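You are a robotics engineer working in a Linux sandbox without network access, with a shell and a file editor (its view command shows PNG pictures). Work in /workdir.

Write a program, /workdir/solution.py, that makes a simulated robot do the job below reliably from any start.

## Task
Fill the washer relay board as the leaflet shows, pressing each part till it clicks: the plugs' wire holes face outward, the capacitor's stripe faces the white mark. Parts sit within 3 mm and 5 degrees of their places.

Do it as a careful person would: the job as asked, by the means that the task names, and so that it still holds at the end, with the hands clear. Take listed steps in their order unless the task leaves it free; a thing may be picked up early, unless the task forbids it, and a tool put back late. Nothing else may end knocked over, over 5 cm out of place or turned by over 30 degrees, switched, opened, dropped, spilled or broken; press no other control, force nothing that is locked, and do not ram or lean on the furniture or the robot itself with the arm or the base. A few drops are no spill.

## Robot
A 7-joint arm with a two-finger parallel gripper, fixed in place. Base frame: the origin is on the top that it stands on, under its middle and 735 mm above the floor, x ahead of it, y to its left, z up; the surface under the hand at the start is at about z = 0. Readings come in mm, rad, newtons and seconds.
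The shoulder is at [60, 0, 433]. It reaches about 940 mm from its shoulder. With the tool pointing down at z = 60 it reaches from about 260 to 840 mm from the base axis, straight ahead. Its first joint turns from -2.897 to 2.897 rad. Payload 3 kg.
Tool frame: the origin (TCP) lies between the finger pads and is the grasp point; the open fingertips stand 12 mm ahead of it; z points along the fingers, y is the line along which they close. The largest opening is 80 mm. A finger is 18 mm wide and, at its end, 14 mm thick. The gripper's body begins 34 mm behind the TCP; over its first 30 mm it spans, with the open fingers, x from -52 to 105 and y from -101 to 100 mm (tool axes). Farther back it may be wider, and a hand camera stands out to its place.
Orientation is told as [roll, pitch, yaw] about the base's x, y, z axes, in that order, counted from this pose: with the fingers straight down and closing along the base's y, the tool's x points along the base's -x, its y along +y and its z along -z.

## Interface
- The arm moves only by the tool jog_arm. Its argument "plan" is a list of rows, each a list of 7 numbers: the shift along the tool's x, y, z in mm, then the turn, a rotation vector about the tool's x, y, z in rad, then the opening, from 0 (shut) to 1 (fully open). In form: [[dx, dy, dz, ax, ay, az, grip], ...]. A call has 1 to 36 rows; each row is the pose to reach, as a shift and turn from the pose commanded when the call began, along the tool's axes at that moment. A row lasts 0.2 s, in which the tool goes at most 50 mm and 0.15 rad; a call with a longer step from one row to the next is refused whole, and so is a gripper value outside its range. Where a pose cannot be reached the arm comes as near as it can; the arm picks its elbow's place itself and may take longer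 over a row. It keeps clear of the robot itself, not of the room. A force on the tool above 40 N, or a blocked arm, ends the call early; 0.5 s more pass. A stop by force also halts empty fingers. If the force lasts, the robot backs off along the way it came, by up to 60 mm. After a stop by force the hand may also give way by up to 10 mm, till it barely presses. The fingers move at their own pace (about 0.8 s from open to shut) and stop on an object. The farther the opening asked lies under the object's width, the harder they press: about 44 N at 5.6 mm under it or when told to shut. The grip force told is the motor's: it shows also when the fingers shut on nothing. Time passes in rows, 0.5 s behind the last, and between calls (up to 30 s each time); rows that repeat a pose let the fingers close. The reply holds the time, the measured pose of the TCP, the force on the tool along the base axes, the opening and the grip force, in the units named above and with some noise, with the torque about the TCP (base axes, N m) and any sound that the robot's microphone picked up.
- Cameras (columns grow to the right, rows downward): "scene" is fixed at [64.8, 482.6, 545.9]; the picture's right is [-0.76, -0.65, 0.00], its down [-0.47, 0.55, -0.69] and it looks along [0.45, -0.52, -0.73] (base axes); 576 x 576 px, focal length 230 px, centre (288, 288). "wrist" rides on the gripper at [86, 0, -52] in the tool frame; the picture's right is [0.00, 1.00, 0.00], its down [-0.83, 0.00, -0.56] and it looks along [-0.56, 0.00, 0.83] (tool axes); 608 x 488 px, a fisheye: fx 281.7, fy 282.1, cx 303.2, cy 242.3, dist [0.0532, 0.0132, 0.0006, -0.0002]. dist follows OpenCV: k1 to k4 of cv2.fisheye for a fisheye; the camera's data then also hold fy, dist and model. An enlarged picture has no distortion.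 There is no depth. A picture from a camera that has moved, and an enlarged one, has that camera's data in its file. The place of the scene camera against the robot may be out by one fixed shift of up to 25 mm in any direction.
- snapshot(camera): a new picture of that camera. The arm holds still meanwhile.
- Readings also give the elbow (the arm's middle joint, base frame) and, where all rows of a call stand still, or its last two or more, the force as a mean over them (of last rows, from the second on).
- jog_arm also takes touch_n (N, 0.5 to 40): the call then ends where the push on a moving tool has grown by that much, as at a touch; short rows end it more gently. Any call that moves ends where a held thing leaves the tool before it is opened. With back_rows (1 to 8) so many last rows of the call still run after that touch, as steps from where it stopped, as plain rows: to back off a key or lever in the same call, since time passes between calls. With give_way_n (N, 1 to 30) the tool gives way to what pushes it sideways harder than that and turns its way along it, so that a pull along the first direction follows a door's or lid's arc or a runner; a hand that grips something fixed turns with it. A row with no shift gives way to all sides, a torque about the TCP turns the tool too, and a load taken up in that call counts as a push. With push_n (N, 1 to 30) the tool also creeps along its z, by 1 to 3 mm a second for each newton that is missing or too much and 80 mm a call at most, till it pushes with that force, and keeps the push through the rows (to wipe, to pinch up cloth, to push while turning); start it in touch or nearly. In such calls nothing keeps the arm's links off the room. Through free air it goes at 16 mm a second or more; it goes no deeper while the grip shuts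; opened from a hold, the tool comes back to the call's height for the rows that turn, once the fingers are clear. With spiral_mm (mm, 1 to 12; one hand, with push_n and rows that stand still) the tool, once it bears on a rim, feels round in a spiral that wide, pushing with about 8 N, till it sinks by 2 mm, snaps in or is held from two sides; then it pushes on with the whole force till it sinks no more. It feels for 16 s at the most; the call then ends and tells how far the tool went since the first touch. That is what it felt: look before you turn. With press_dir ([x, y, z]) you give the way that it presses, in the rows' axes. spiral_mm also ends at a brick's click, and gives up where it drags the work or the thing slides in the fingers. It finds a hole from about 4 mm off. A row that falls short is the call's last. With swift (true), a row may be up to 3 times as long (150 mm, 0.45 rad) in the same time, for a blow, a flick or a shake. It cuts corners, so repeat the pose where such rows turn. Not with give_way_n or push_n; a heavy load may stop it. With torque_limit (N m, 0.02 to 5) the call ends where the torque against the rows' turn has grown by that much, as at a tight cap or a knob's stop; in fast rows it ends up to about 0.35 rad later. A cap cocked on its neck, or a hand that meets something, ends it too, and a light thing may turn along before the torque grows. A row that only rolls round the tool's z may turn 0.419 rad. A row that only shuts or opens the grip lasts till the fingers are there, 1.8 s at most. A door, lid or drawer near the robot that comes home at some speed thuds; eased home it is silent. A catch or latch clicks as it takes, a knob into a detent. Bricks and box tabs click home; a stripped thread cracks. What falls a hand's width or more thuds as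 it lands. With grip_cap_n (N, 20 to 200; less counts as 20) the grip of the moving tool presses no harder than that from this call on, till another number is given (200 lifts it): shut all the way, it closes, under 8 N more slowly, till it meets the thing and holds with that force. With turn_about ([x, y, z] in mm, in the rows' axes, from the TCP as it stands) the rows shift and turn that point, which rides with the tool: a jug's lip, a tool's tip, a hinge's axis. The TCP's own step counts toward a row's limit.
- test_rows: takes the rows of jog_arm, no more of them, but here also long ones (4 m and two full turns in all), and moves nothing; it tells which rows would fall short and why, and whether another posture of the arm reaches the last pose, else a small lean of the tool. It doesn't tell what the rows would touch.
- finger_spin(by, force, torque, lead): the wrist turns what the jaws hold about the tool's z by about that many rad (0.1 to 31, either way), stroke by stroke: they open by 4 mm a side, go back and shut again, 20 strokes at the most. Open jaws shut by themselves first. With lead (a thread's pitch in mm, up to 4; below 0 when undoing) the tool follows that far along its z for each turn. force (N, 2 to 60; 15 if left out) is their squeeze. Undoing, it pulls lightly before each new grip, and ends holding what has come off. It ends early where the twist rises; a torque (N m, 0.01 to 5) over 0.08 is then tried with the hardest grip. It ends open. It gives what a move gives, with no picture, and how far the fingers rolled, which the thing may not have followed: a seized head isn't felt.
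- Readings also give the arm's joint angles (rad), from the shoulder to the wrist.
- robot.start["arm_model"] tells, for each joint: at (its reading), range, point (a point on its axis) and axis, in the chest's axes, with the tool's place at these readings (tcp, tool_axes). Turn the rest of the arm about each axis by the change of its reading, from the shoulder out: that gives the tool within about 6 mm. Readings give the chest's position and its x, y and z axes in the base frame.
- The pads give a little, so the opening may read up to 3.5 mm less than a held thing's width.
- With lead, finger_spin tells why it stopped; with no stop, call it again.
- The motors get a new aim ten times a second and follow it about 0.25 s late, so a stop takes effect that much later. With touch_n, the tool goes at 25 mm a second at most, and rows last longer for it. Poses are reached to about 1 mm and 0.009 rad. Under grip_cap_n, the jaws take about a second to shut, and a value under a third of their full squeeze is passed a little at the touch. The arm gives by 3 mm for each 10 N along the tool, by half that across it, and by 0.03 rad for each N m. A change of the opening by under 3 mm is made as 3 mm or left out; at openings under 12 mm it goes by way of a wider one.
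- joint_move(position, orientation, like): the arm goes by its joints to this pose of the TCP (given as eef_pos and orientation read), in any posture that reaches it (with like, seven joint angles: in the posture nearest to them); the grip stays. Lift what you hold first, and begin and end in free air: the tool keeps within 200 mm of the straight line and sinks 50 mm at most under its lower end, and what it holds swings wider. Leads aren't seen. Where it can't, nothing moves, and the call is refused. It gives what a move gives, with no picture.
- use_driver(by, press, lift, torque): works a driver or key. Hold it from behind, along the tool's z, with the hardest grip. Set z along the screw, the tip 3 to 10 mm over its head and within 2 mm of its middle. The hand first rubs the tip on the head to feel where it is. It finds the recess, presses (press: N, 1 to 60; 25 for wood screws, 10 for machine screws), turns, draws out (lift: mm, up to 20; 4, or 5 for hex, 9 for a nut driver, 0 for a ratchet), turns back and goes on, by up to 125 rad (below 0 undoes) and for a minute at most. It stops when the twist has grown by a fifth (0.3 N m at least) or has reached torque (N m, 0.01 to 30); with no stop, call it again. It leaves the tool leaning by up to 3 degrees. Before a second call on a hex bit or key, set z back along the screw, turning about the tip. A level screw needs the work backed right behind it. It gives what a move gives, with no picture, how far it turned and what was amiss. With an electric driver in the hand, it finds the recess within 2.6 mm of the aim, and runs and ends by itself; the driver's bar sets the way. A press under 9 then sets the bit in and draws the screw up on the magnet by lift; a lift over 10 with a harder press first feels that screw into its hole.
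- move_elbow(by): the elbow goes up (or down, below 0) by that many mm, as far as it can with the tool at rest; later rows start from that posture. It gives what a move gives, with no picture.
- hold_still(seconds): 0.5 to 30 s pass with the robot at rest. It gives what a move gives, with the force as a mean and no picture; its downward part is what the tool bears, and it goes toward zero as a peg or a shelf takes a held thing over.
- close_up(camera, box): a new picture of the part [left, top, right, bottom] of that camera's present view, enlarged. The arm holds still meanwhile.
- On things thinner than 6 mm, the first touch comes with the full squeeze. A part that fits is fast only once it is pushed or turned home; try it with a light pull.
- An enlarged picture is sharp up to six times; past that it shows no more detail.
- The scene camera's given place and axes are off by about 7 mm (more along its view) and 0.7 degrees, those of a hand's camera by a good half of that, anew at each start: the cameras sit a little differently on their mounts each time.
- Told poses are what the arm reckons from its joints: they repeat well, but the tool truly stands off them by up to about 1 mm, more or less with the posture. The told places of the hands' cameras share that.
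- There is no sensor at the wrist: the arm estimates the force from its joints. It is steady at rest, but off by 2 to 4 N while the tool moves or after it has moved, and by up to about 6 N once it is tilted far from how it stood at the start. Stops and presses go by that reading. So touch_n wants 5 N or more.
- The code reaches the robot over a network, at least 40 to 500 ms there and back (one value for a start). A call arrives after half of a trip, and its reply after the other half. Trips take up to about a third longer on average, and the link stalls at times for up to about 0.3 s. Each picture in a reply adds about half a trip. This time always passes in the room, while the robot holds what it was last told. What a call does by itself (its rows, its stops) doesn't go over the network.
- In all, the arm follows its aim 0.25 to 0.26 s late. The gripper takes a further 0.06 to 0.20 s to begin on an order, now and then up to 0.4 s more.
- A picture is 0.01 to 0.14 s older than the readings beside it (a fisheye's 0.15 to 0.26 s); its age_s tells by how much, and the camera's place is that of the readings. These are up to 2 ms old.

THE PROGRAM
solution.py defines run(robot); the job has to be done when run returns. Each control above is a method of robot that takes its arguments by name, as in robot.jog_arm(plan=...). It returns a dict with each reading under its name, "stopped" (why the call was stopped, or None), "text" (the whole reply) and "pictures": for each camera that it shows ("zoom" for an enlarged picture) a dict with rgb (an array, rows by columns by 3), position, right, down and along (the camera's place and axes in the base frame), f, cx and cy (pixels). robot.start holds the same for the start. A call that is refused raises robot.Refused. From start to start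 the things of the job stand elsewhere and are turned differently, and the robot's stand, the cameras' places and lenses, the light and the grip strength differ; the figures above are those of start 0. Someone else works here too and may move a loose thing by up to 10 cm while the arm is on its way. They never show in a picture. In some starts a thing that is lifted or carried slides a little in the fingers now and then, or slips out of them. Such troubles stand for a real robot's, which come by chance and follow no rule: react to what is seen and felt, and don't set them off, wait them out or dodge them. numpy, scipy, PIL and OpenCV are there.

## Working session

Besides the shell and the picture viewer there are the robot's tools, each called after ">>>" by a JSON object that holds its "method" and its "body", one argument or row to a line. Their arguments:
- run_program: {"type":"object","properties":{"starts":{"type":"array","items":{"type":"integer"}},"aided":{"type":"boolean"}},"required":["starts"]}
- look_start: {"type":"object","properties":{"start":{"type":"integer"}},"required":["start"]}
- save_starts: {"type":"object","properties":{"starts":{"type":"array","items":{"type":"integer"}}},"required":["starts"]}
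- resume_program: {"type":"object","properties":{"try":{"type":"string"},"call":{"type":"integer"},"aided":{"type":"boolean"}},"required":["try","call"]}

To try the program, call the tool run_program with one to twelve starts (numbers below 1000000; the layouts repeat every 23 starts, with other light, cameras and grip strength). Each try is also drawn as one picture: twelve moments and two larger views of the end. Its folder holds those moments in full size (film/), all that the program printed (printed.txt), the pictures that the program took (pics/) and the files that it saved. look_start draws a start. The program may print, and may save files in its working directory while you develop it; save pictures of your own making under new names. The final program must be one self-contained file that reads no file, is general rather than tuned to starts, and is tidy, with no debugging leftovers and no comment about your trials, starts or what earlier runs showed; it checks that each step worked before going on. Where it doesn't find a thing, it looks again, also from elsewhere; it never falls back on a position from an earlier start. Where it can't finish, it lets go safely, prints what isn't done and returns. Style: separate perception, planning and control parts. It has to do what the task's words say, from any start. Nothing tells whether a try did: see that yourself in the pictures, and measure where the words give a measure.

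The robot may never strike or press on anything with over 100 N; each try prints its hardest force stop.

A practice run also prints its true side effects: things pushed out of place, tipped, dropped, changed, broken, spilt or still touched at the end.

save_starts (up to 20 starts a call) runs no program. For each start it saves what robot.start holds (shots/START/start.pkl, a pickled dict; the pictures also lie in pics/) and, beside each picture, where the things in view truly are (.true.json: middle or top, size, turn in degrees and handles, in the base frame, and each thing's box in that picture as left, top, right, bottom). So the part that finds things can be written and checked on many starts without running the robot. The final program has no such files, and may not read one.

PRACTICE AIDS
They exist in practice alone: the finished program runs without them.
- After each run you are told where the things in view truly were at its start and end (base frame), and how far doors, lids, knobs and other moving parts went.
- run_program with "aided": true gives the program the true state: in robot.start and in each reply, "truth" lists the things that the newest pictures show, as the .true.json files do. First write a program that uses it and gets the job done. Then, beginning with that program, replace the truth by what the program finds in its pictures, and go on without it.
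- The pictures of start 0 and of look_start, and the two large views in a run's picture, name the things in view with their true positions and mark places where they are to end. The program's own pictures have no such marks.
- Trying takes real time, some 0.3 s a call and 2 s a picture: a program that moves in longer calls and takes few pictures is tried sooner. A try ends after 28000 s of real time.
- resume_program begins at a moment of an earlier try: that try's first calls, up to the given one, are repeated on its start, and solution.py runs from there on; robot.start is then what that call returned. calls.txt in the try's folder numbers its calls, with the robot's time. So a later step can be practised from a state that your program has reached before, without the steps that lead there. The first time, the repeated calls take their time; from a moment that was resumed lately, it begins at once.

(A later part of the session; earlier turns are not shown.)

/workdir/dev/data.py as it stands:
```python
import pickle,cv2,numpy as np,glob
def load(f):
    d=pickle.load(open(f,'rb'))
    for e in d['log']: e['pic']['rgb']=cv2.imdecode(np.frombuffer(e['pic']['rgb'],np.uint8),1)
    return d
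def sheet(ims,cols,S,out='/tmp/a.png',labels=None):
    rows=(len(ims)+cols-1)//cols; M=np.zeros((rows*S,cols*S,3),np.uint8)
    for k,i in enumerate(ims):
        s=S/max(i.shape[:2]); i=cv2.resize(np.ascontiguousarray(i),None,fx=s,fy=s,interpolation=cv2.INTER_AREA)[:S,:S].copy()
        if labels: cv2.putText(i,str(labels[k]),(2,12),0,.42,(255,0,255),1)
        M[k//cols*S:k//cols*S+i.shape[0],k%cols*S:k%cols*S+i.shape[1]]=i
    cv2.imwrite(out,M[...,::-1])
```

```bash
cd /workdir && cat src/v_hand.py src/w_job.py
```

```text
# ======================================================================================
# Control: taking parts, setting them down and pressing them home
# ======================================================================================

TOUCH = 8.0
PRESSES = (29.0, 37.0)
LONGEST_PUSH, ARM_GIVE = 13, 2.5
CARRYING_STRIDE = 60.0


class Hand:
    """Carries out moves, and checks each stage by sight, by feel or by ear."""

    def __init__(self, arm, observer):
        self.arm, self.observer, self.scene = arm, observer, observer.scene
        self.part, self.held = None, None

    def make(self, move):
        self.take(move)
        self.travel(move.bring)
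        if move.socket:
            self.fit(move)
        else:
            self.set_down(move.bring, move.held)

    def take(self, move):
        arm, part, reach = self.arm, move.part, move.take
        arm.grip(reach.opening)
        arm.follow(move.way)
        if not self.observer.confirm(part):
            raise Blocked(f"the {part.kind.name} isn't as it was")
        tool = part.place @ inverse(move.held)
        arm.line(shifted(tool, reach.back))
        if not arm.line(tool, step=5, touch_n=TOUCH + 1):
            part.doubt()
            arm.line(shifted(tool, reach.back), step=10)
            raise Blocked(f"the fingers met something on their way to the {part.kind.name}", reach.tool)
        lying = inverse(arm.tool) @ part.place
        arm.grip(0, LIGHT_SQUEEZE)
        held = gripped(part.kind, lying, arm.opening)
        if held is None:
            self.miss(part)
            arm.grip(reach.opening)
            arm.line(shifted(tool, reach.back), step=10)
            raise Blocked(f"the fingers didn't close on the {part.kind.name} as they should", reach.tool)
        self.part, self.held, part.failed_grips = part, held, 0
        part.earlier_places.append(part.place)
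        self.scene.parts.remove(part)
        if not arm.line(shifted(tool, reach.back), step=10):
            raise Blocked(f"the {part.kind.name} didn't come up", reach.tool)

    def miss(self, part):
        """After a failed grip: doubts how the part lies or, if the grips keep failing, that it is one."""
        part.doubt()
        part.failed_grips += 1
        if part.failed_grips == 3:
            part.known = False
            self.observer.lose(part)

    def travel(self, reach):
        """Goes to the start of a reach, gently if a part is held."""
        arm, load = self.arm, self.part and load_of(self.part.kind, self.held)
        order = np.argsort(reach.costs_from(arm.joints))
        ways = (self.scene.space(give=give).path(arm.joints, reach.joints[index], arm.opening, load)
                for give in GIVES for index in (order[0], order[len(order) // 2]))
        way = next((way for way in ways if way is not None), None)
        if way is None:
            raise Blocked("there is no clear way", reach.tool)
        arm.follow(way, CARRYING_STRIDE if self.part else np.inf)

    def look_at_load(self):
        if not fits_the_jaws(self.part.kind, self.held, self.arm.opening):
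            raise Blocked(f"the {self.part.kind.name} has slipped")
        self.held = self.observer.measure_held(self.part.kind, self.held)

    def let_go(self, place, opening, back):
        """Opens the fingers and draws back, leaving the part at about a pose."""
        part, self.part = self.part, None
        part.place = place
        self.scene.parts.append(part)
        self.arm.relax()
        self.arm.grip(opening)
        self.arm.line(shifted(self.arm.aim, back), step=9)
        return part

    def swing_since(self, planned):
        """How far the held part is swung between the pads from a planned pose."""
        return turn_vector(self.held[:3, :3] @ planned[:3, :3].T)[1]

    def set_down(self, reach, planned):
        """Lowers the held part till it touches the ground, leaning as it was planned to, and lets it go."""
        arm, kind = self.arm, self.part.kind
        self.look_at_load()
        ground = apply(reach.tool @ planned, part_skin(kind))[:, 2].min()
        space = self.scene.space(give=35)
        for share in (1, 0.5, 0):
            tool = reach.tool @ pose(turn(Y * -self.swing_since(planned) * share))
            tool = shifted(tool, Z * (ground - apply(tool @ self.held, part_skin(kind))[:, 2].min()))
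            if space.hand_room(tool, reach.opening) > -FINGER_MARGIN:
                break
        if not arm.line(shifted(tool, Z * 4), step=6, touch_n=TOUCH + 2):
            arm.line(reach.start, step=10)
            raise Blocked(f"the place for the {kind.name} isn't free", reach.tool)
        arm.line(shifted(tool, Z * -2), step=1, touch_n=6)
        self.let_go(coming_to_rest(kind, tool @ self.held), reach.opening, reach.back).doubt()

    def fit(self, move):
        """Brings the held part into its socket and presses it till it clicks."""
        arm, socket, kind = self.arm, move.socket, self.part.kind
        arm.grip(0, FULL_SQUEEZE)
        for _ in range(3):
            self.look_at_load()
            board = self.observer.measure_socket(socket, [kind.box.grown(1).placed(arm.tool @ self.held)])
            seat = nearest_seat(board, socket, move.bring.tool @ self.held)
            clicks = arm.clicks
            depth = self.press(self.seating(move, board, seat))
            if arm.clicks > clicks or depth < 2:
                break
            arm.relax()
            arm.line(move.bring.start, step=9)
        else:
            raise Blocked(f"the {kind.name} doesn't go into {socket.name}", move.bring.tool)
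        part = self.let_go(self.scene.board @ inverse(board) @ seat, move.bring.opening, move.bring.back)
        if arm.clicks == clicks:
            self.press_on_top(part, move.bring.tool)
        if arm.clicks == clicks and not self.observer.finds_seated(part, socket):
            raise Blocked(f"the {kind.name} doesn't sit in {socket.name}")
        part.socket, part.views = socket, []

    def seating(self, move, board, seat):
        """The tool's pose that seats the held part. Where room is short, the socket has to right a small swing."""
        space, swing = self.scene.space(give=35), np.clip(self.swing_since(move.held), -6 * DEG, 6 * DEG)
        for share in (0, 0.5, 1):
            tool = seat @ inverse(pose(turn(Y * -swing * share) @ self.held[:3, :3], self.held[:3, 3]))
            if space.hand_room(self.scene.board @ inverse(board) @ tool, move.bring.opening) > -1.5:
                return tool
        raise Blocked(f"the {self.part.kind.name} sits badly in the fingers")

    def press(self, tool):
        """Lowers the held part towards its seat, feels for the socket if it meets the rim, and presses.

        Gives the height over the seat at which the tool ended.
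        """
        arm, clicks = self.arm, self.arm.clicks

        def height():
            return arm.tool[2, 3] - tool[2, 3]

        arm.line(shifted(tool, Z * 20))
        if not arm.line(shifted(tool, Z * 8), step=4, touch_n=TOUCH + 2):
            return height()
        arm.line(shifted(tool, Z * -5), step=1, touch_n=TOUCH)
        if height() > 3 and arm.clicks == clicks:
            arm.rows([arm.aim] * 4, push_n=28, spiral_mm=4, press_dir=(-Z @ arm.aim[:3, :3]).tolist())
        for force in PRESSES:
            if arm.clicks == clicks and height() < 3:
                arm.line(shifted(arm.aim, Z * -12), step=1, touch_n=force)
        return height()

    def press_on_top(self, part, like):
        """Presses a part home with the shut fingertips."""
        arm = self.arm
        tips = finger_points(0) @ like[:3, :3].T
        lowest = tips[tips[:, 2] < tips[:, 2].min() + 1].mean(0)
        tool = pose(like[:3, :3], part.middle + Z * part.kind.half[2] - lowest)
        arm.grip(0)
        arm.line(shifted(tool, Z * 12))
        arm.line(shifted(tool, Z * -12), step=1, touch_n=PRESSES[-1])
        arm.line(shifted(tool, Z * 25), step=9)
        arm.grip(40)

    def come_beside(self, reach, what):
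        """Brings the shut fingertips down beside something that is to be pushed."""
        arm = self.arm
        arm.grip(0)
        self.travel(reach)
        if not arm.line(reach.tool, step=5, touch_n=TOUCH + 1):
            arm.line(reach.start, step=10)
            raise Blocked(f"the fingers met something on their way to the {what}", reach.tool)

    def nudge(self, part, reach, shift):
        """Shoves a part along the ground."""
        arm, way = self.arm, unit(shift)
        self.come_beside(reach, part.kind.name)
        through = arm.line(shifted(reach.tool, shift + way * NUDGE_GAP), step=3, touch_n=TOUCH + 2)
        part.place = shifted(part.place, way * max((arm.tool - reach.tool)[:3, 3] @ way - NUDGE_GAP, 0))
        part.doubt()
        arm.line(shifted(arm.tool, -way * NUDGE_GAP), step=3)
        arm.line(shifted(arm.aim, reach.back), step=9)
        if not through:
            raise Blocked(f"the {part.kind.name} doesn't slide", reach.tool)

    def push(self, push):
        """Pushes the fixture along the first stretch of a stroke, and looks where it has gone.

        The push counts as failed till the fixture is seen to have followed.
        """
        arm, scene, reach, boards = self.arm, self.scene, push.reach, push.boards[:LONGEST_PUSH + 1]
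        scene.failed_pushes.append(reach.tool)
        self.come_beside(reach, "fixture")
        for part in swept_parts(scene, boards, 4):
            part.doubt()
        tools = boards @ shifted(push.tool, push.stroke.inward * ARM_GIVE)
        through = arm.rows(list(tools), touch_n=PRESSES[-1])
        reached = np.argmin([gap(tool, arm.tool)[0] for tool in tools])
        scene.move_board(boards[reached])
        back = shifted(arm.tool, scene.board[:3, :3] @ push.stroke.inward * -PUSH_GAP)
        arm.rows([between(back, shifted(back, reach.back), share) for share in np.linspace(0, 1, 5)])
        if not through:
            raise Blocked("the fixture doesn't slide")
        self.observer.measure_board()
        gone = (apply(inverse(boards[0]) @ scene.board, push.stroke.contact) - push.stroke.contact) @ push.stroke.inward
        if gone > SLIDE_STEP * (len(boards) - 1) / 4:
            scene.failed_pushes.pop()

    def recover(self):
        """After a mishap: gets clear, and sets down what is still held or notes where it was lost."""
        arm = self.arm
        if self.scene.space(give=35).hand_room(arm.tool, arm.opening) < 3:
            arm.relax()
            arm.rise(25, touch_n=20)
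        arm.get_clear(self.scene.space())
        if not self.still_holds():
            return
        self.part.place = arm.tool @ self.held
        for reach in emergency_reaches(self.scene, self.part, self.held, arm.tool):
            try:
                self.travel(reach)
                return self.set_down(reach, self.held)
            except Blocked:
                if not self.still_holds():
                    return
        self.put_down_here()

    def still_holds(self):
        """Whether a part is between the fingers. If it has dropped out of them, the place is noted for the search."""
        arm = self.arm
        if self.part and arm.opening < min(self.part.kind.size) - 5:
            self.observer.last_seen.append(arm.tool[:3, 3] * (1, 1, 0))
            self.part = None
            arm.grip(FULL_OPENING / 2)
        return self.part is not None

    def put_down_here(self):
        """Lowers the held part straight down till it touches something, and lets it go."""
        arm, start = self.arm, self.arm.aim
        arm.line(shifted(start, -Z * start[2, 3]), step=2, touch_n=TOUCH + 2)
        self.let_go(arm.tool @ self.held, arm.opening + 12, start[:3, 3] - arm.tool[:3, 3]).doubt()

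    def withdraw(self):
        """Takes the hand up and away from the board."""
        if not self.observer.go_look(self.scene.space(), self.scene.board[:3, 3], overhead_sights(380)):
            self.arm.rise(60, touch_n=20)


# ======================================================================================
# The job, step by step
# ======================================================================================

MOST_MOVES, MOST_PUSHES = 20, 16
# A picture that shows nothing of what is expected can also make a calculation fail.
TROUBLES = (Blocked, ArithmeticError, LookupError, ValueError, cv2.error)


class Fitter:
    """Fills the sockets in the leaflet's order, and leaves the bench as it was."""

    def __init__(self, arm):
        self.arm, self.observer = arm, Observer(arm)
        self.scene = self.hand = None
        self.unsettled, self.strokes_left = False, []

    def work(self):
        self.observer.survey()
        self.scene, self.hand = self.observer.scene, Hand(self.arm, self.observer)
        self.attempt(self.observer.take_up_sightings)
        self.attempt(self.observer.search)
        for socket in SOCKETS:
            if not self.fill(socket):
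                break
        self.slide(out_of_place)
        self.attempt(self.hand.withdraw)

    def attempt(self, action, *arguments):
        """Does something and gives its result, or gets clear and gives None if it goes wrong."""
        try:
            return action(*arguments)
        except TROUBLES as trouble:
            print(f"Trouble: {trouble}.")
            if getattr(trouble, "tool", None) is not None:
                self.scene.mishaps.append(trouble.tool)
            self.unsettled = True
            self.hand.recover()
            return None

    def fill(self, socket):
        """Fills a socket. The longer that takes, the more is done to make room for the hand."""
        for count in range(MOST_MOVES):
            if count % 7 == 6 or not can_be_filled(self.scene):
                self.slide(functools.partial(lack_of_room, urgency=2 + count / 3), give=min(20 + 8 * count, 44))
            self.attempt(self.advance, socket)
            if socket not in self.scene.empty_sockets():
                return True
        return False

    def catch_up(self):
        """Makes sure of the board's place after a mishap, and of how the parts lie."""
        if self.unsettled:
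            self.observer.measure_board()
            self.unsettled = False
        self.observer.inspect_all()

    def advance(self, socket):
        """Does the next thing that brings a socket nearer to being filled."""
        scene = self.scene
        self.catch_up()
        if socket.kind in scene.missing():
            self.observer.search()
        parts = sorted(scene.loose(socket.kind), key=lambda part: (not part.sure, not part.upright, -part.last_moved))
        if not parts:
            raise Blocked(f"no {socket.kind.name} is found")
        if not any(self.move(part, socket) for part in parts):
            self.free(parts[0])

    def move(self, part, socket=None):
        """Brings a part a move nearer to a socket, or else onto free ground. Tells whether there was a way."""
        move = plan_move(self.scene, part, socket, self.arm.joints)
        if move:
            part.last_moved = self.arm.time
            self.hand.make(move)
        return bool(move)

    def free(self, part):
        """Makes room round a part that the hand can't get at, by the first means that is possible."""
        neighbours = [other for other in self.scene.loose()
                      if other is not part and gap(other.place, part.place)[0] < 75]
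        neighbours.sort(key=lambda other: gap(other.place, part.place)[0])
        if not (self.draw_out(part, ELBOW_ROOM) or any(self.move(other) for other in [*neighbours, part])
                or self.nudge(part) or self.draw_out(part, FULL_ROOM)):
            part.doubt()
            raise Blocked(f"there is no way to take the {part.kind.name}")

    def nudge(self, part):
        """Shoves a part to where it can be taken. Tells whether there was a way."""
        plan = plan_nudge(self.scene, part)
        if plan:
            self.hand.nudge(part, *plan)
        return bool(plan)

    def draw_out(self, part, distance):
        """Slides the fixture to bring a part on it to a distance from the stand. Tells whether anything was done."""
        return (part in self.scene.riders() and STAND_SHADOW.distance(part.middle) < distance - 7
                and self.slide(functools.partial(lack_of_room, urgency=1, stuck=part, wanted=distance)))

    def slide(self, grief_in, give=20):
        """Pushes the fixture as long as that lessens the grief in the scene. Tells whether anything was done."""
        steps = 0
        while steps < MOST_PUSHES and self.attempt(self.slide_further, grief_in, give) is not False:
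            steps += 1
        self.scene.kept_free, self.scene.stuck, self.scene.failed_pushes, self.strokes_left = [], [], [], []
        return steps > 0

    def slide_further(self, grief_in, give):
        """Clears the fixture's way or, once it is clear, pushes it. Tells whether either was called for."""
        scene = self.scene
        self.catch_up()
        pushes = plan_slide(scene, grief_in(scene), give, self.strokes_left)
        self.strokes_left = [(push.stroke, len(push.boards) - 1) for push in pushes]
        scene.kept_free = [board for push in pushes for board in push.boards[::2]]
        in_the_way = list(dict.fromkeys(part for push in pushes for part in push.in_the_way))
        scene.stuck += [part for part in in_the_way if not self.move(part)]
        if pushes and not in_the_way:
            stroke, length = self.strokes_left[0]
            self.hand.push(pushes[0])
            self.strokes_left[:1] = [(stroke, length - LONGEST_PUSH)] * (length > LONGEST_PUSH)
        return bool(pushes)


def run(robot):
    fitter = Fitter(Arm(robot))
    try:
        fitter.work()
    except TROUBLES as trouble:
        print(f"Stopped: {trouble}.")
        if fitter.hand and fitter.hand.still_holds():
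            fitter.hand.put_down_here()
    empty = fitter.scene.empty_sockets() if fitter.scene else SOCKETS
    print("Not done: " + ", ".join(socket.name for socket in empty) if empty else "The board is filled.")
```

```bash
cd /workdir && cat dev/ed.py && cat dev/lib.py | head -120 && cat dev/film.py && cat dev/trace.py
```

```text
def sub(f,a,b):
    f='/workdir/src/'+f if '/' not in f else f
    s=open(f).read(); assert a in s,(f,a); open(f,'w').write(s.replace(a,b,1))
import sys,glob,time,pickle; sys.path.insert(0,'/workdir/dev')
from data import load,sheet
for _f in sorted(glob.glob('/workdir/src/*.py')): exec(compile(open(_f).read(),_f,'exec'))
exec(open('/workdir/dev/layouts.py').read())
BP={v[2]:flat_pose(*v[0],v[1]*DEG) for v in LAY.values()}
np.set_printoptions(precision=3,suppress=True,linewidth=170)
def dataset(k):
    d=load(f'/workdir/data/{k}.pkl'); lens=Lens(); V={}
    for e in d['log']:
        if e['tag']=='scene0': continue
        v=View(e['pic'],lens,e['tool'],e['open']); v.P=e['P']; v.true_tool=e['tool']; V.setdefault(e['tag'],[]).append(v)
    return V,lens,d['things']
def draw(view,pts,col=(255,0,255),im=None,up=1):
    im=cv2.resize(view.rgb,None,fx=up,fy=up,interpolation=cv2.INTER_CUBIC) if im is None else im
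    for p in view.pixels(pts): 
        q=np.round((p+.5)*up-.5).astype(int)
        if 0<=q[0]<im.shape[1] and 0<=q[1]<im.shape[0]: im[q[1],q[0]]=col; im[q[1],q[0]-1]=col; im[q[1]-1,q[0]]=col
    return im
def save(im,f='/tmp/a.png'): cv2.imwrite(f,np.ascontiguousarray(im[...,::-1]))
def cdataset(k):
    V,lens,th=dataset(k); lens.error,lens.balance,B=pickle.load(open('/workdir/data/cal.pkl','rb'))[k]
    return V,lens,th,B
NAMES={'small transformer':TRANSFORMER,'can capacitor':CAPACITOR,'heat sink':HEAT_SINK,'heater relay':HEATER_RELAY,'cube relay':CUBE_RELAY,'round buzzer':BUZZER,'fuse carrier':FUSE,'red terminal plug':RED_PLUG,'white terminal plug':WHITE_PLUG,'blue terminal plug':BLUE_PLUG}
def crop(v,P,r,S=96,im=None):
    c=v.pixels(np.array(P,float)); h=r*v.scale(np.array(P,float))
    M=np.array([[2*h/S,0,c[0]-h],[0,2*h/S,c[1]-h]])
    return cv2.warpAffine(v.rgb if im is None else im,M,(S,S),flags=cv2.WARP_INVERSE_MAP|cv2.INTER_LINEAR)
REAL=(0,1,2,3,4,6,9,14,17,20,21,22)
def scene_of(k):
    if k in REAL: return Trace(f'019_start{184+k}').scene(9999)[0]
    B,L,h,parts=pickle.load(open(f'/workdir/data/scene{k}.pkl','rb'))
    H=Heaps.__new__(Heaps); vars(H).update(h); H.distances=H.distances.astype(np.float32)
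    S=Scene(B,leaflet_boxes(L),H); S.parts=[Part(KINDS[i],T,True,True,True) for i,T in parts]; return S
import json,os
def rundir(r): return r if os.path.isdir(r) else sorted(glob.glob(f'/workdir/runs/*{r}'))[-1]
class Trace:
    def __init__(s,r):
        s.dir=rundir(r); d=pickle.load(open(s.dir+'/trace.pkl','rb')); s.log=d['log']; s.h=d['heaps']; s.wide=d.get('wide'); s.pics=None
    def heaps(s):
        H=Heaps.__new__(Heaps); H.to_map,h=s.h
        H.distances=depths(h if h.ndim==3 else MAP_LEVELS<h[...,None]); return H
    def picture(s,d):
        if s.pics is None: s.pics=[(f,json.load(open(f))) for f in sorted(glob.glob(s.dir+'/pics/*.json')) if 'true' not in f]
        f=min(s.pics,key=lambda p:np.abs(np.subtract(p[1]['position'],d['told'][:3,3])).sum()+10*np.abs(np.subtract(p[1]['along'],d['told'][:3,2])).sum()+abs(p[1].get('f',0)-d['focal'][0]))[0]
        return cv2.imread(f[:-5]+'.png')[...,::-1].copy()
    def un(s,x):
        if isinstance(x,tuple):
            if x[0]=='View':
                v=View.__new__(View); vars(v).update(x[1]); v.lens=Lens(); v.lens.error,v.lens.balance=x[1]['lens']; v.layers={}; v.rgb=s.picture(x[1]); return v
            if x[0]=='Kind': return KINDS[x[1]]
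            if x[0]=='Socket': return SOCKETS[x[1]]
            if x[0]=='Box': return Box(x[1],x[2])
            if x[0]=='Part': return Part(**({'seen':True}|{k:(s.un(v) if k!='views' else []) for k,v in x[1].items() if k!='empty_grips'}))
        if isinstance(x,list): return [s.un(y) for y in x]
        return x
    def calls(s,name,n=None): return [(e[0],s.un(e[2]),s.un(e[3])) for e in s.log if e[1]==name and (n is None or e[0] in np.ravel(n))]
    def scene(s,n):
        d=[e[2] for e in s.log if e[1]=='scene' and e[0]<=n][-1]
        S=Scene(d['home'],[],s.heaps()); S.board=d['board']; S.furniture=s.un(d['furniture']); S.parts=s.un(d['parts']); S.mishaps=d['failed']; S.kept_free=d['kept']; S.failed_pushes=d.get('pushes',[])
        return S,S.parts[d['part']],s.un(d['socket']),d['q'],d['w']
def show_fit(v,kind,T,S=200,r=28): return crop(v,T[:3,3],r,S,draw(v,apply(T,visible_wire(part_wire(kind))(v,T).points)))
def pic_view(run,n,lens,opening=80):
    f=glob.glob(f'{rundir(run)}/pics/{n:03d}_*.json')[0]; j=json.load(open(f)); j['rgb']=cv2.imread(f[:-5]+'.png')[...,::-1].copy()
    v=View(j,lens,None,opening); v.tool=v.told@inverse(CAMERA_MOUNT); v.n=n; return v
def pic_numbers(run): return sorted(int(os.path.basename(f).split('_')[0]) for f in glob.glob(rundir(run)+'/pics/*.json') if 'true' not in f)
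def recalibrate(run,B):
    lens=Lens(); vs=[v for v in (pic_view(run,n,lens) for n in pic_numbers(run)[1:16]) if v.bend is None and 225<np.linalg.norm(v.eye-B[:3,3]-Z*27)<310]
    lens.error,B=calibrate(vs,[fit_board(v,B)[0] for v in vs]); lens.balance=colour_balance(vs,B); return lens,B
exec(open('/workdir/dev/lib.py').read())
def lows(run):
    L=Lens()
    for n in pic_numbers(run):
        v=pic_view(run,n,L)
        if v.tool[2,3]<100 and v.bend is None and v.focal[0]>700: yield v
def tell(v): return f'{v.n}:({v.tool[0,3]:.0f},{v.tool[1,3]:.0f},{v.tool[2,3]:.0f})t{np.degrees(np.arcsin(v.tool[2,0])):.0f}'
def strip(run,ns,S=210,cols=6):
    L=Lens(); ims=[]
    for n in ns:
        im=cv2.resize(pic_view(run,n,L).rgb,(S,S),interpolation=cv2.INTER_AREA); cv2.putText(im,str(n),(3,14),0,.5,(255,0,255),2); ims.append(im)
    while len(ims)%cols: ims.append(ims[0]*0)
    save(np.vstack([np.hstack(ims[i:i+cols]) for i in range(0,len(ims),cols)]))


# ---------------------------------------------------------------- DEV TRACE
import pickle, time, io
np.set_printoptions(precision=2, suppress=True, linewidth=200)
class _D: n=0; log=[]; things=[]; t0=time.time(); arm=None; scene=None
_print=print
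def print(*a,**k):
    with open('log.txt','a') as _h: _print(*a,file=_h)
    if not str(a[0]).startswith('Trouble') and not isinstance(a[0],int): _print(*a)
def _p(*a): print(_D.n,*a)
def _f(a,d=1): return '('+' '.join(f'{x:.{d}f}' for x in np.ravel(a))+')'
def _pp(T): return _f(T[:3,3])+f' tilt {np.degrees(np.arccos(np.clip(T[2,2],-1,1))):.0f} yaw {np.degrees(yaw_of(T)):.1f}'
def _dd(A,B): E=inverse(A)@B; return _f(E[:3,3])+_f(np.degrees(turn_vector(E[:3,:3])))
def _truth(p):
    if not _D.things: return ''
    t=min(_D.things,key=lambda t:np.linalg.norm(np.subtract(t['centre'],p)))
    return f" | true {t['name'][:9]} d{_f(np.subtract(p,t['centre']))} tilt {t['tilt']} yaw {t['yaw']}"
class _Proxy:
    def __init__(s,r): s.r=r; s.start=r.start; s.Refused=r.Refused
    def __getattr__(s,n):
        def call(**k):
            try: r=getattr(s.r,n)(**k)
            except s.Refused as e: _p('    REFUSED',n,str(e)[:60],_f(_D.obs.arm.joints,2),'>',_f(k.get('like',[0]),2),_f(k.get('position',[0]),0)); raise
            _D.n+=1; _D.last=r
            t=r.get('truth'); t=t['things'] if isinstance(t,dict) else t
            if t: _D.things=[x for x in t if 'size' in x and max(x['size'])<40]
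            if n in('jog_arm','joint_move') and (r.get('stopped') or r.get('heard') or 'touch_n' in k and k['touch_n']>15):
                _p('   ',n,{a:k[a] for a in k if a in('touch_n','push_n')},r['eef_pos'],'F',r['force'],'w',r['gripper_width'],(r.get('stopped') or '').split(';')[0][-60:],r.get('heard') or '',r.get('the tool went since the first touch') or '')
            return r
        return call
_vi=View.__init__
def _vinit(s,*a): _vi(s,*a); s.n=_D.n
View.__init__=_vinit
View.__getstate__=lambda s:{k:v for k,v in vars(s).items() if k not in('rgb','layers')}
def _plain(x):
    if isinstance(x,View): return ('View',x.__getstate__()|{'lens':(x.lens.error,x.lens.balance)})
    if isinstance(x,Kind): return ('Kind',KINDS.index(x))
    if isinstance(x,Box): return ('Box',x.frame,x.half)
    if isinstance(x,Socket): return ('Socket',SOCKETS.index(x))
    if isinstance(x,Part): return ('Part',{k:_plain(v) for k,v in vars(x).items()})
    if isinstance(x,(list,tuple)): return [_plain(y) for y in x]
    return x if isinstance(x,(np.ndarray,int,float,str,bool,np.floating,np.bool_)) else None
def _wrap(name,show,keep=True):
    f=globals()[name]
    def g(*a,**k):
        t=time.time(); pa=_plain(a) if keep else None; r=f(*a,**k); s=show(r,*a,**k)
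        if keep: _D.log.append((_D.n,name,pa,_plain(r)))
        if s: _p(name,s,f'[{time.time()-t:.0f}s]'*(time.time()-t>3))
        return r
    globals()[name]=g
_wrap('fit_board',lambda r,v,g,*a,**k:f'{r[1]:.2f} {_dd(g,r[0])}')
_wrap('calibrate',lambda r,*a:f'{_f(r[0],3)} {_pp(r[1])}')
_wrap('find_leaflet',lambda r,*a:'None' if r is None else _pp(r))
_wrap('read_shape',lambda r,k,vs,*a:f'{k.name} v{[v.n for v in r[2]]}/{vs[-1].n} {r[1]:.2f} {_pp(r[0])}' if r[1]>.4 else f'{k.name} {r[1]:.2f}')
_wrap('read_marks',lambda r,*a:'')
_wrap('relocate',lambda r,k,v,T,*a:f'{k.name} {r[1]:.2f} d{_f(r[0][:3,3]-T[:3,3])} {np.degrees(gap(T,r[0])[1]):.1f}')
_wrap('locate_held',lambda r,k,v,T:f'{k.name} {r[1]:.2f} d{_f(r[0][:3,3]-T[:3,3])}{_f(np.degrees(turn_vector(r[0][:3,:3]@T[:3,:3].T)))}'+_truth(apply(v.tool,r[0][:3,3])))
_wrap('face_stripe',lambda r,vs,T,*a:f'{r[1]:.2f} turned {np.degrees(gap(T,r[0])[1]):.0f} yaw {np.degrees(yaw_of(r[0])):.0f}')
_wrap('orient',lambda r,k,vs,*a:'' if len(vs)<2 or min(r[1:])>.3 else f'{k.name} {r[1]:.2f} {r[2]:.2f}')
_wrap('locate',lambda r,*a,**k:'')
_wrap('find_spots',lambda r,*a:'')
def _tilt(T): return f'{np.degrees(np.arcsin(T[2,0])):.0f}'
def _sm(m,scene,part,socket,q,w=0):
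    _D.log.append((_D.n,'scene',dict(home=scene.home,board=scene.board,furniture=_plain(scene.furniture),parts=_plain(scene.parts),failed=list(scene.mishaps),pushes=list(scene.failed_pushes),kept=list(scene.kept_free),part=scene.parts.index(part),socket=_plain(socket),q=q,w=w),None))
    return f'== {socket.name if socket else "-"} {part.kind.name} '+('NONE' if not m else f'{"FIT" if m.socket else "SET"} tilt {_tilt(m.take.tool)}>{_tilt(m.bring.tool)} open {m.take.opening:.0f} to {_f(m.bring.tool[:3,3],0)}')
_wrap('plan_move',_sm,False)
def _wm(cls,name,show):
    f=getattr(cls,name)
    def g(s,*a,**k):
        r=f(s,*a,**k); t=show(r,s,*a,**k)
        if t: _p(name,t)
        return r
    setattr(cls,name,g)
_wm(Observer,'scan',lambda r,s,*a,**k:' '.join(f'{p.kind.name[:6]}:{p.score:.2f}{_f(p.middle[:2],0)}' for p in s.sightings if p.score>.55))
_wm(Observer,'inspect',lambda r,s,p:f'{p.kind.name} {"LOST " if p not in s.scene.parts else ""}{"SURE" if p.sure else "unsure"} {len(p.views)}/{len(p.looks)} {p.score:.2f} {_pp(p.place)}'+(_truth(p.middle) if not p.last_moved else ''))
_wrap('gripped',lambda r,k,h,w:f'{k.name} w {w} expect {width_of(k,squeezed(k,h)):.1f}..{width_of(k,h):.1f} FAIL' if r is None else '',False)
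_wm(Observer,'finds_seated',lambda r,s,p,k:f'{r}'+_truth(p.middle))
def _rel(S): E=inverse(S.home)@S.board; return f'({E[0,3]:.0f},{E[1,3]:.0f},{np.degrees(yaw_of(E)):.1f})'
_wm(Observer,'measure_board',lambda r,s:'stroke-> '+_rel(s.scene))
def _sl(r,scene,g,*a):
    _D.log.append((_D.n,'scene',dict(home=scene.home,board=scene.board,furniture=_plain(scene.furniture),parts=_plain(scene.parts),failed=list(scene.mishaps),pushes=list(scene.failed_pushes),kept=list(scene.kept_free),part=0,socket=None,q=None,w=0),None))
    return f'{[(*x.stroke.contact[:2].astype(int).tolist(),len(x.boards)*10-10,_tilt(x.reach.tool)) for x in r]} grief {g(scene.board[None])[0]:.1f}'
_wrap('plan_slide',_sl,False)
_wrap('plan_nudge',lambda r,s,p:f'stroke {p.kind.name} '+('NONE' if not r else f'{_f(r[1])} tilt {_tilt(r[0].tool)}'),False)
_wm(Observer,'go_look',lambda r,s,sp,P,*a,**k:'' if r else f'NO WAY to {_f(P,0)} from {_f(s.arm.joints,3)} w {s.arm.opening} hand {sp.hand_room(s.arm.tool,s.arm.opening):.0f} arm {sp.arm_room(s.arm.joints):.0f}')
_wm(Hand,'press',lambda r,s,T:f'{r:.1f} off {_f((s.arm.tool-T)[:2,3])}')
_at=Fitter.attempt
def _attempt(s,f,*a):
    def g(*a):
        try: return f(*a)
        except Blocked: raise
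        except Exception: print(__import__('traceback').format_exc()); raise
    return _at(s,g,*a)
Fitter.attempt=_attempt
_run=run
def run(robot):
    oi=Observer.__init__
    def ni(s,arm): oi(s,arm); _D.obs=s
    Observer.__init__=ni
    try: _run(_Proxy(robot))
    except Exception:
        print(__import__('traceback').format_exc())
    finally:
        H=_D.obs.scene and _D.obs.scene.heaps
        S=_D.obs.scene
        if S: _D.log.append((_D.n,'scene',dict(home=S.home,board=S.board,furniture=_plain(S.furniture),parts=_plain(S.parts),failed=[],kept=[],part=0,socket=None,q=None,w=0),None))
        pickle.dump(dict(log=_D.log,wide=_plain(_D.obs.wide_views),heaps=H and (H.to_map,H.distances<0)),open('trace.pkl','wb')); _p('real',round(time.time()-_D.t0),'cpu',round(time.process_time()),'robot',_D.obs.arm.time,'MB',__import__('resource').getrusage(0).ru_maxrss//1024)
_ag=Arm.grip
def _grip(s,o,*a):
    r0=s.robot; w=s.opening; t=s.time; _ag(s,o,*a)
    if o==0: _p('  grip',a,'w',w,'>',s.opening,'F',_D.last.get('grasp_force'),'dt %.1f'%(s.time-t))
Arm.grip=_grip
```

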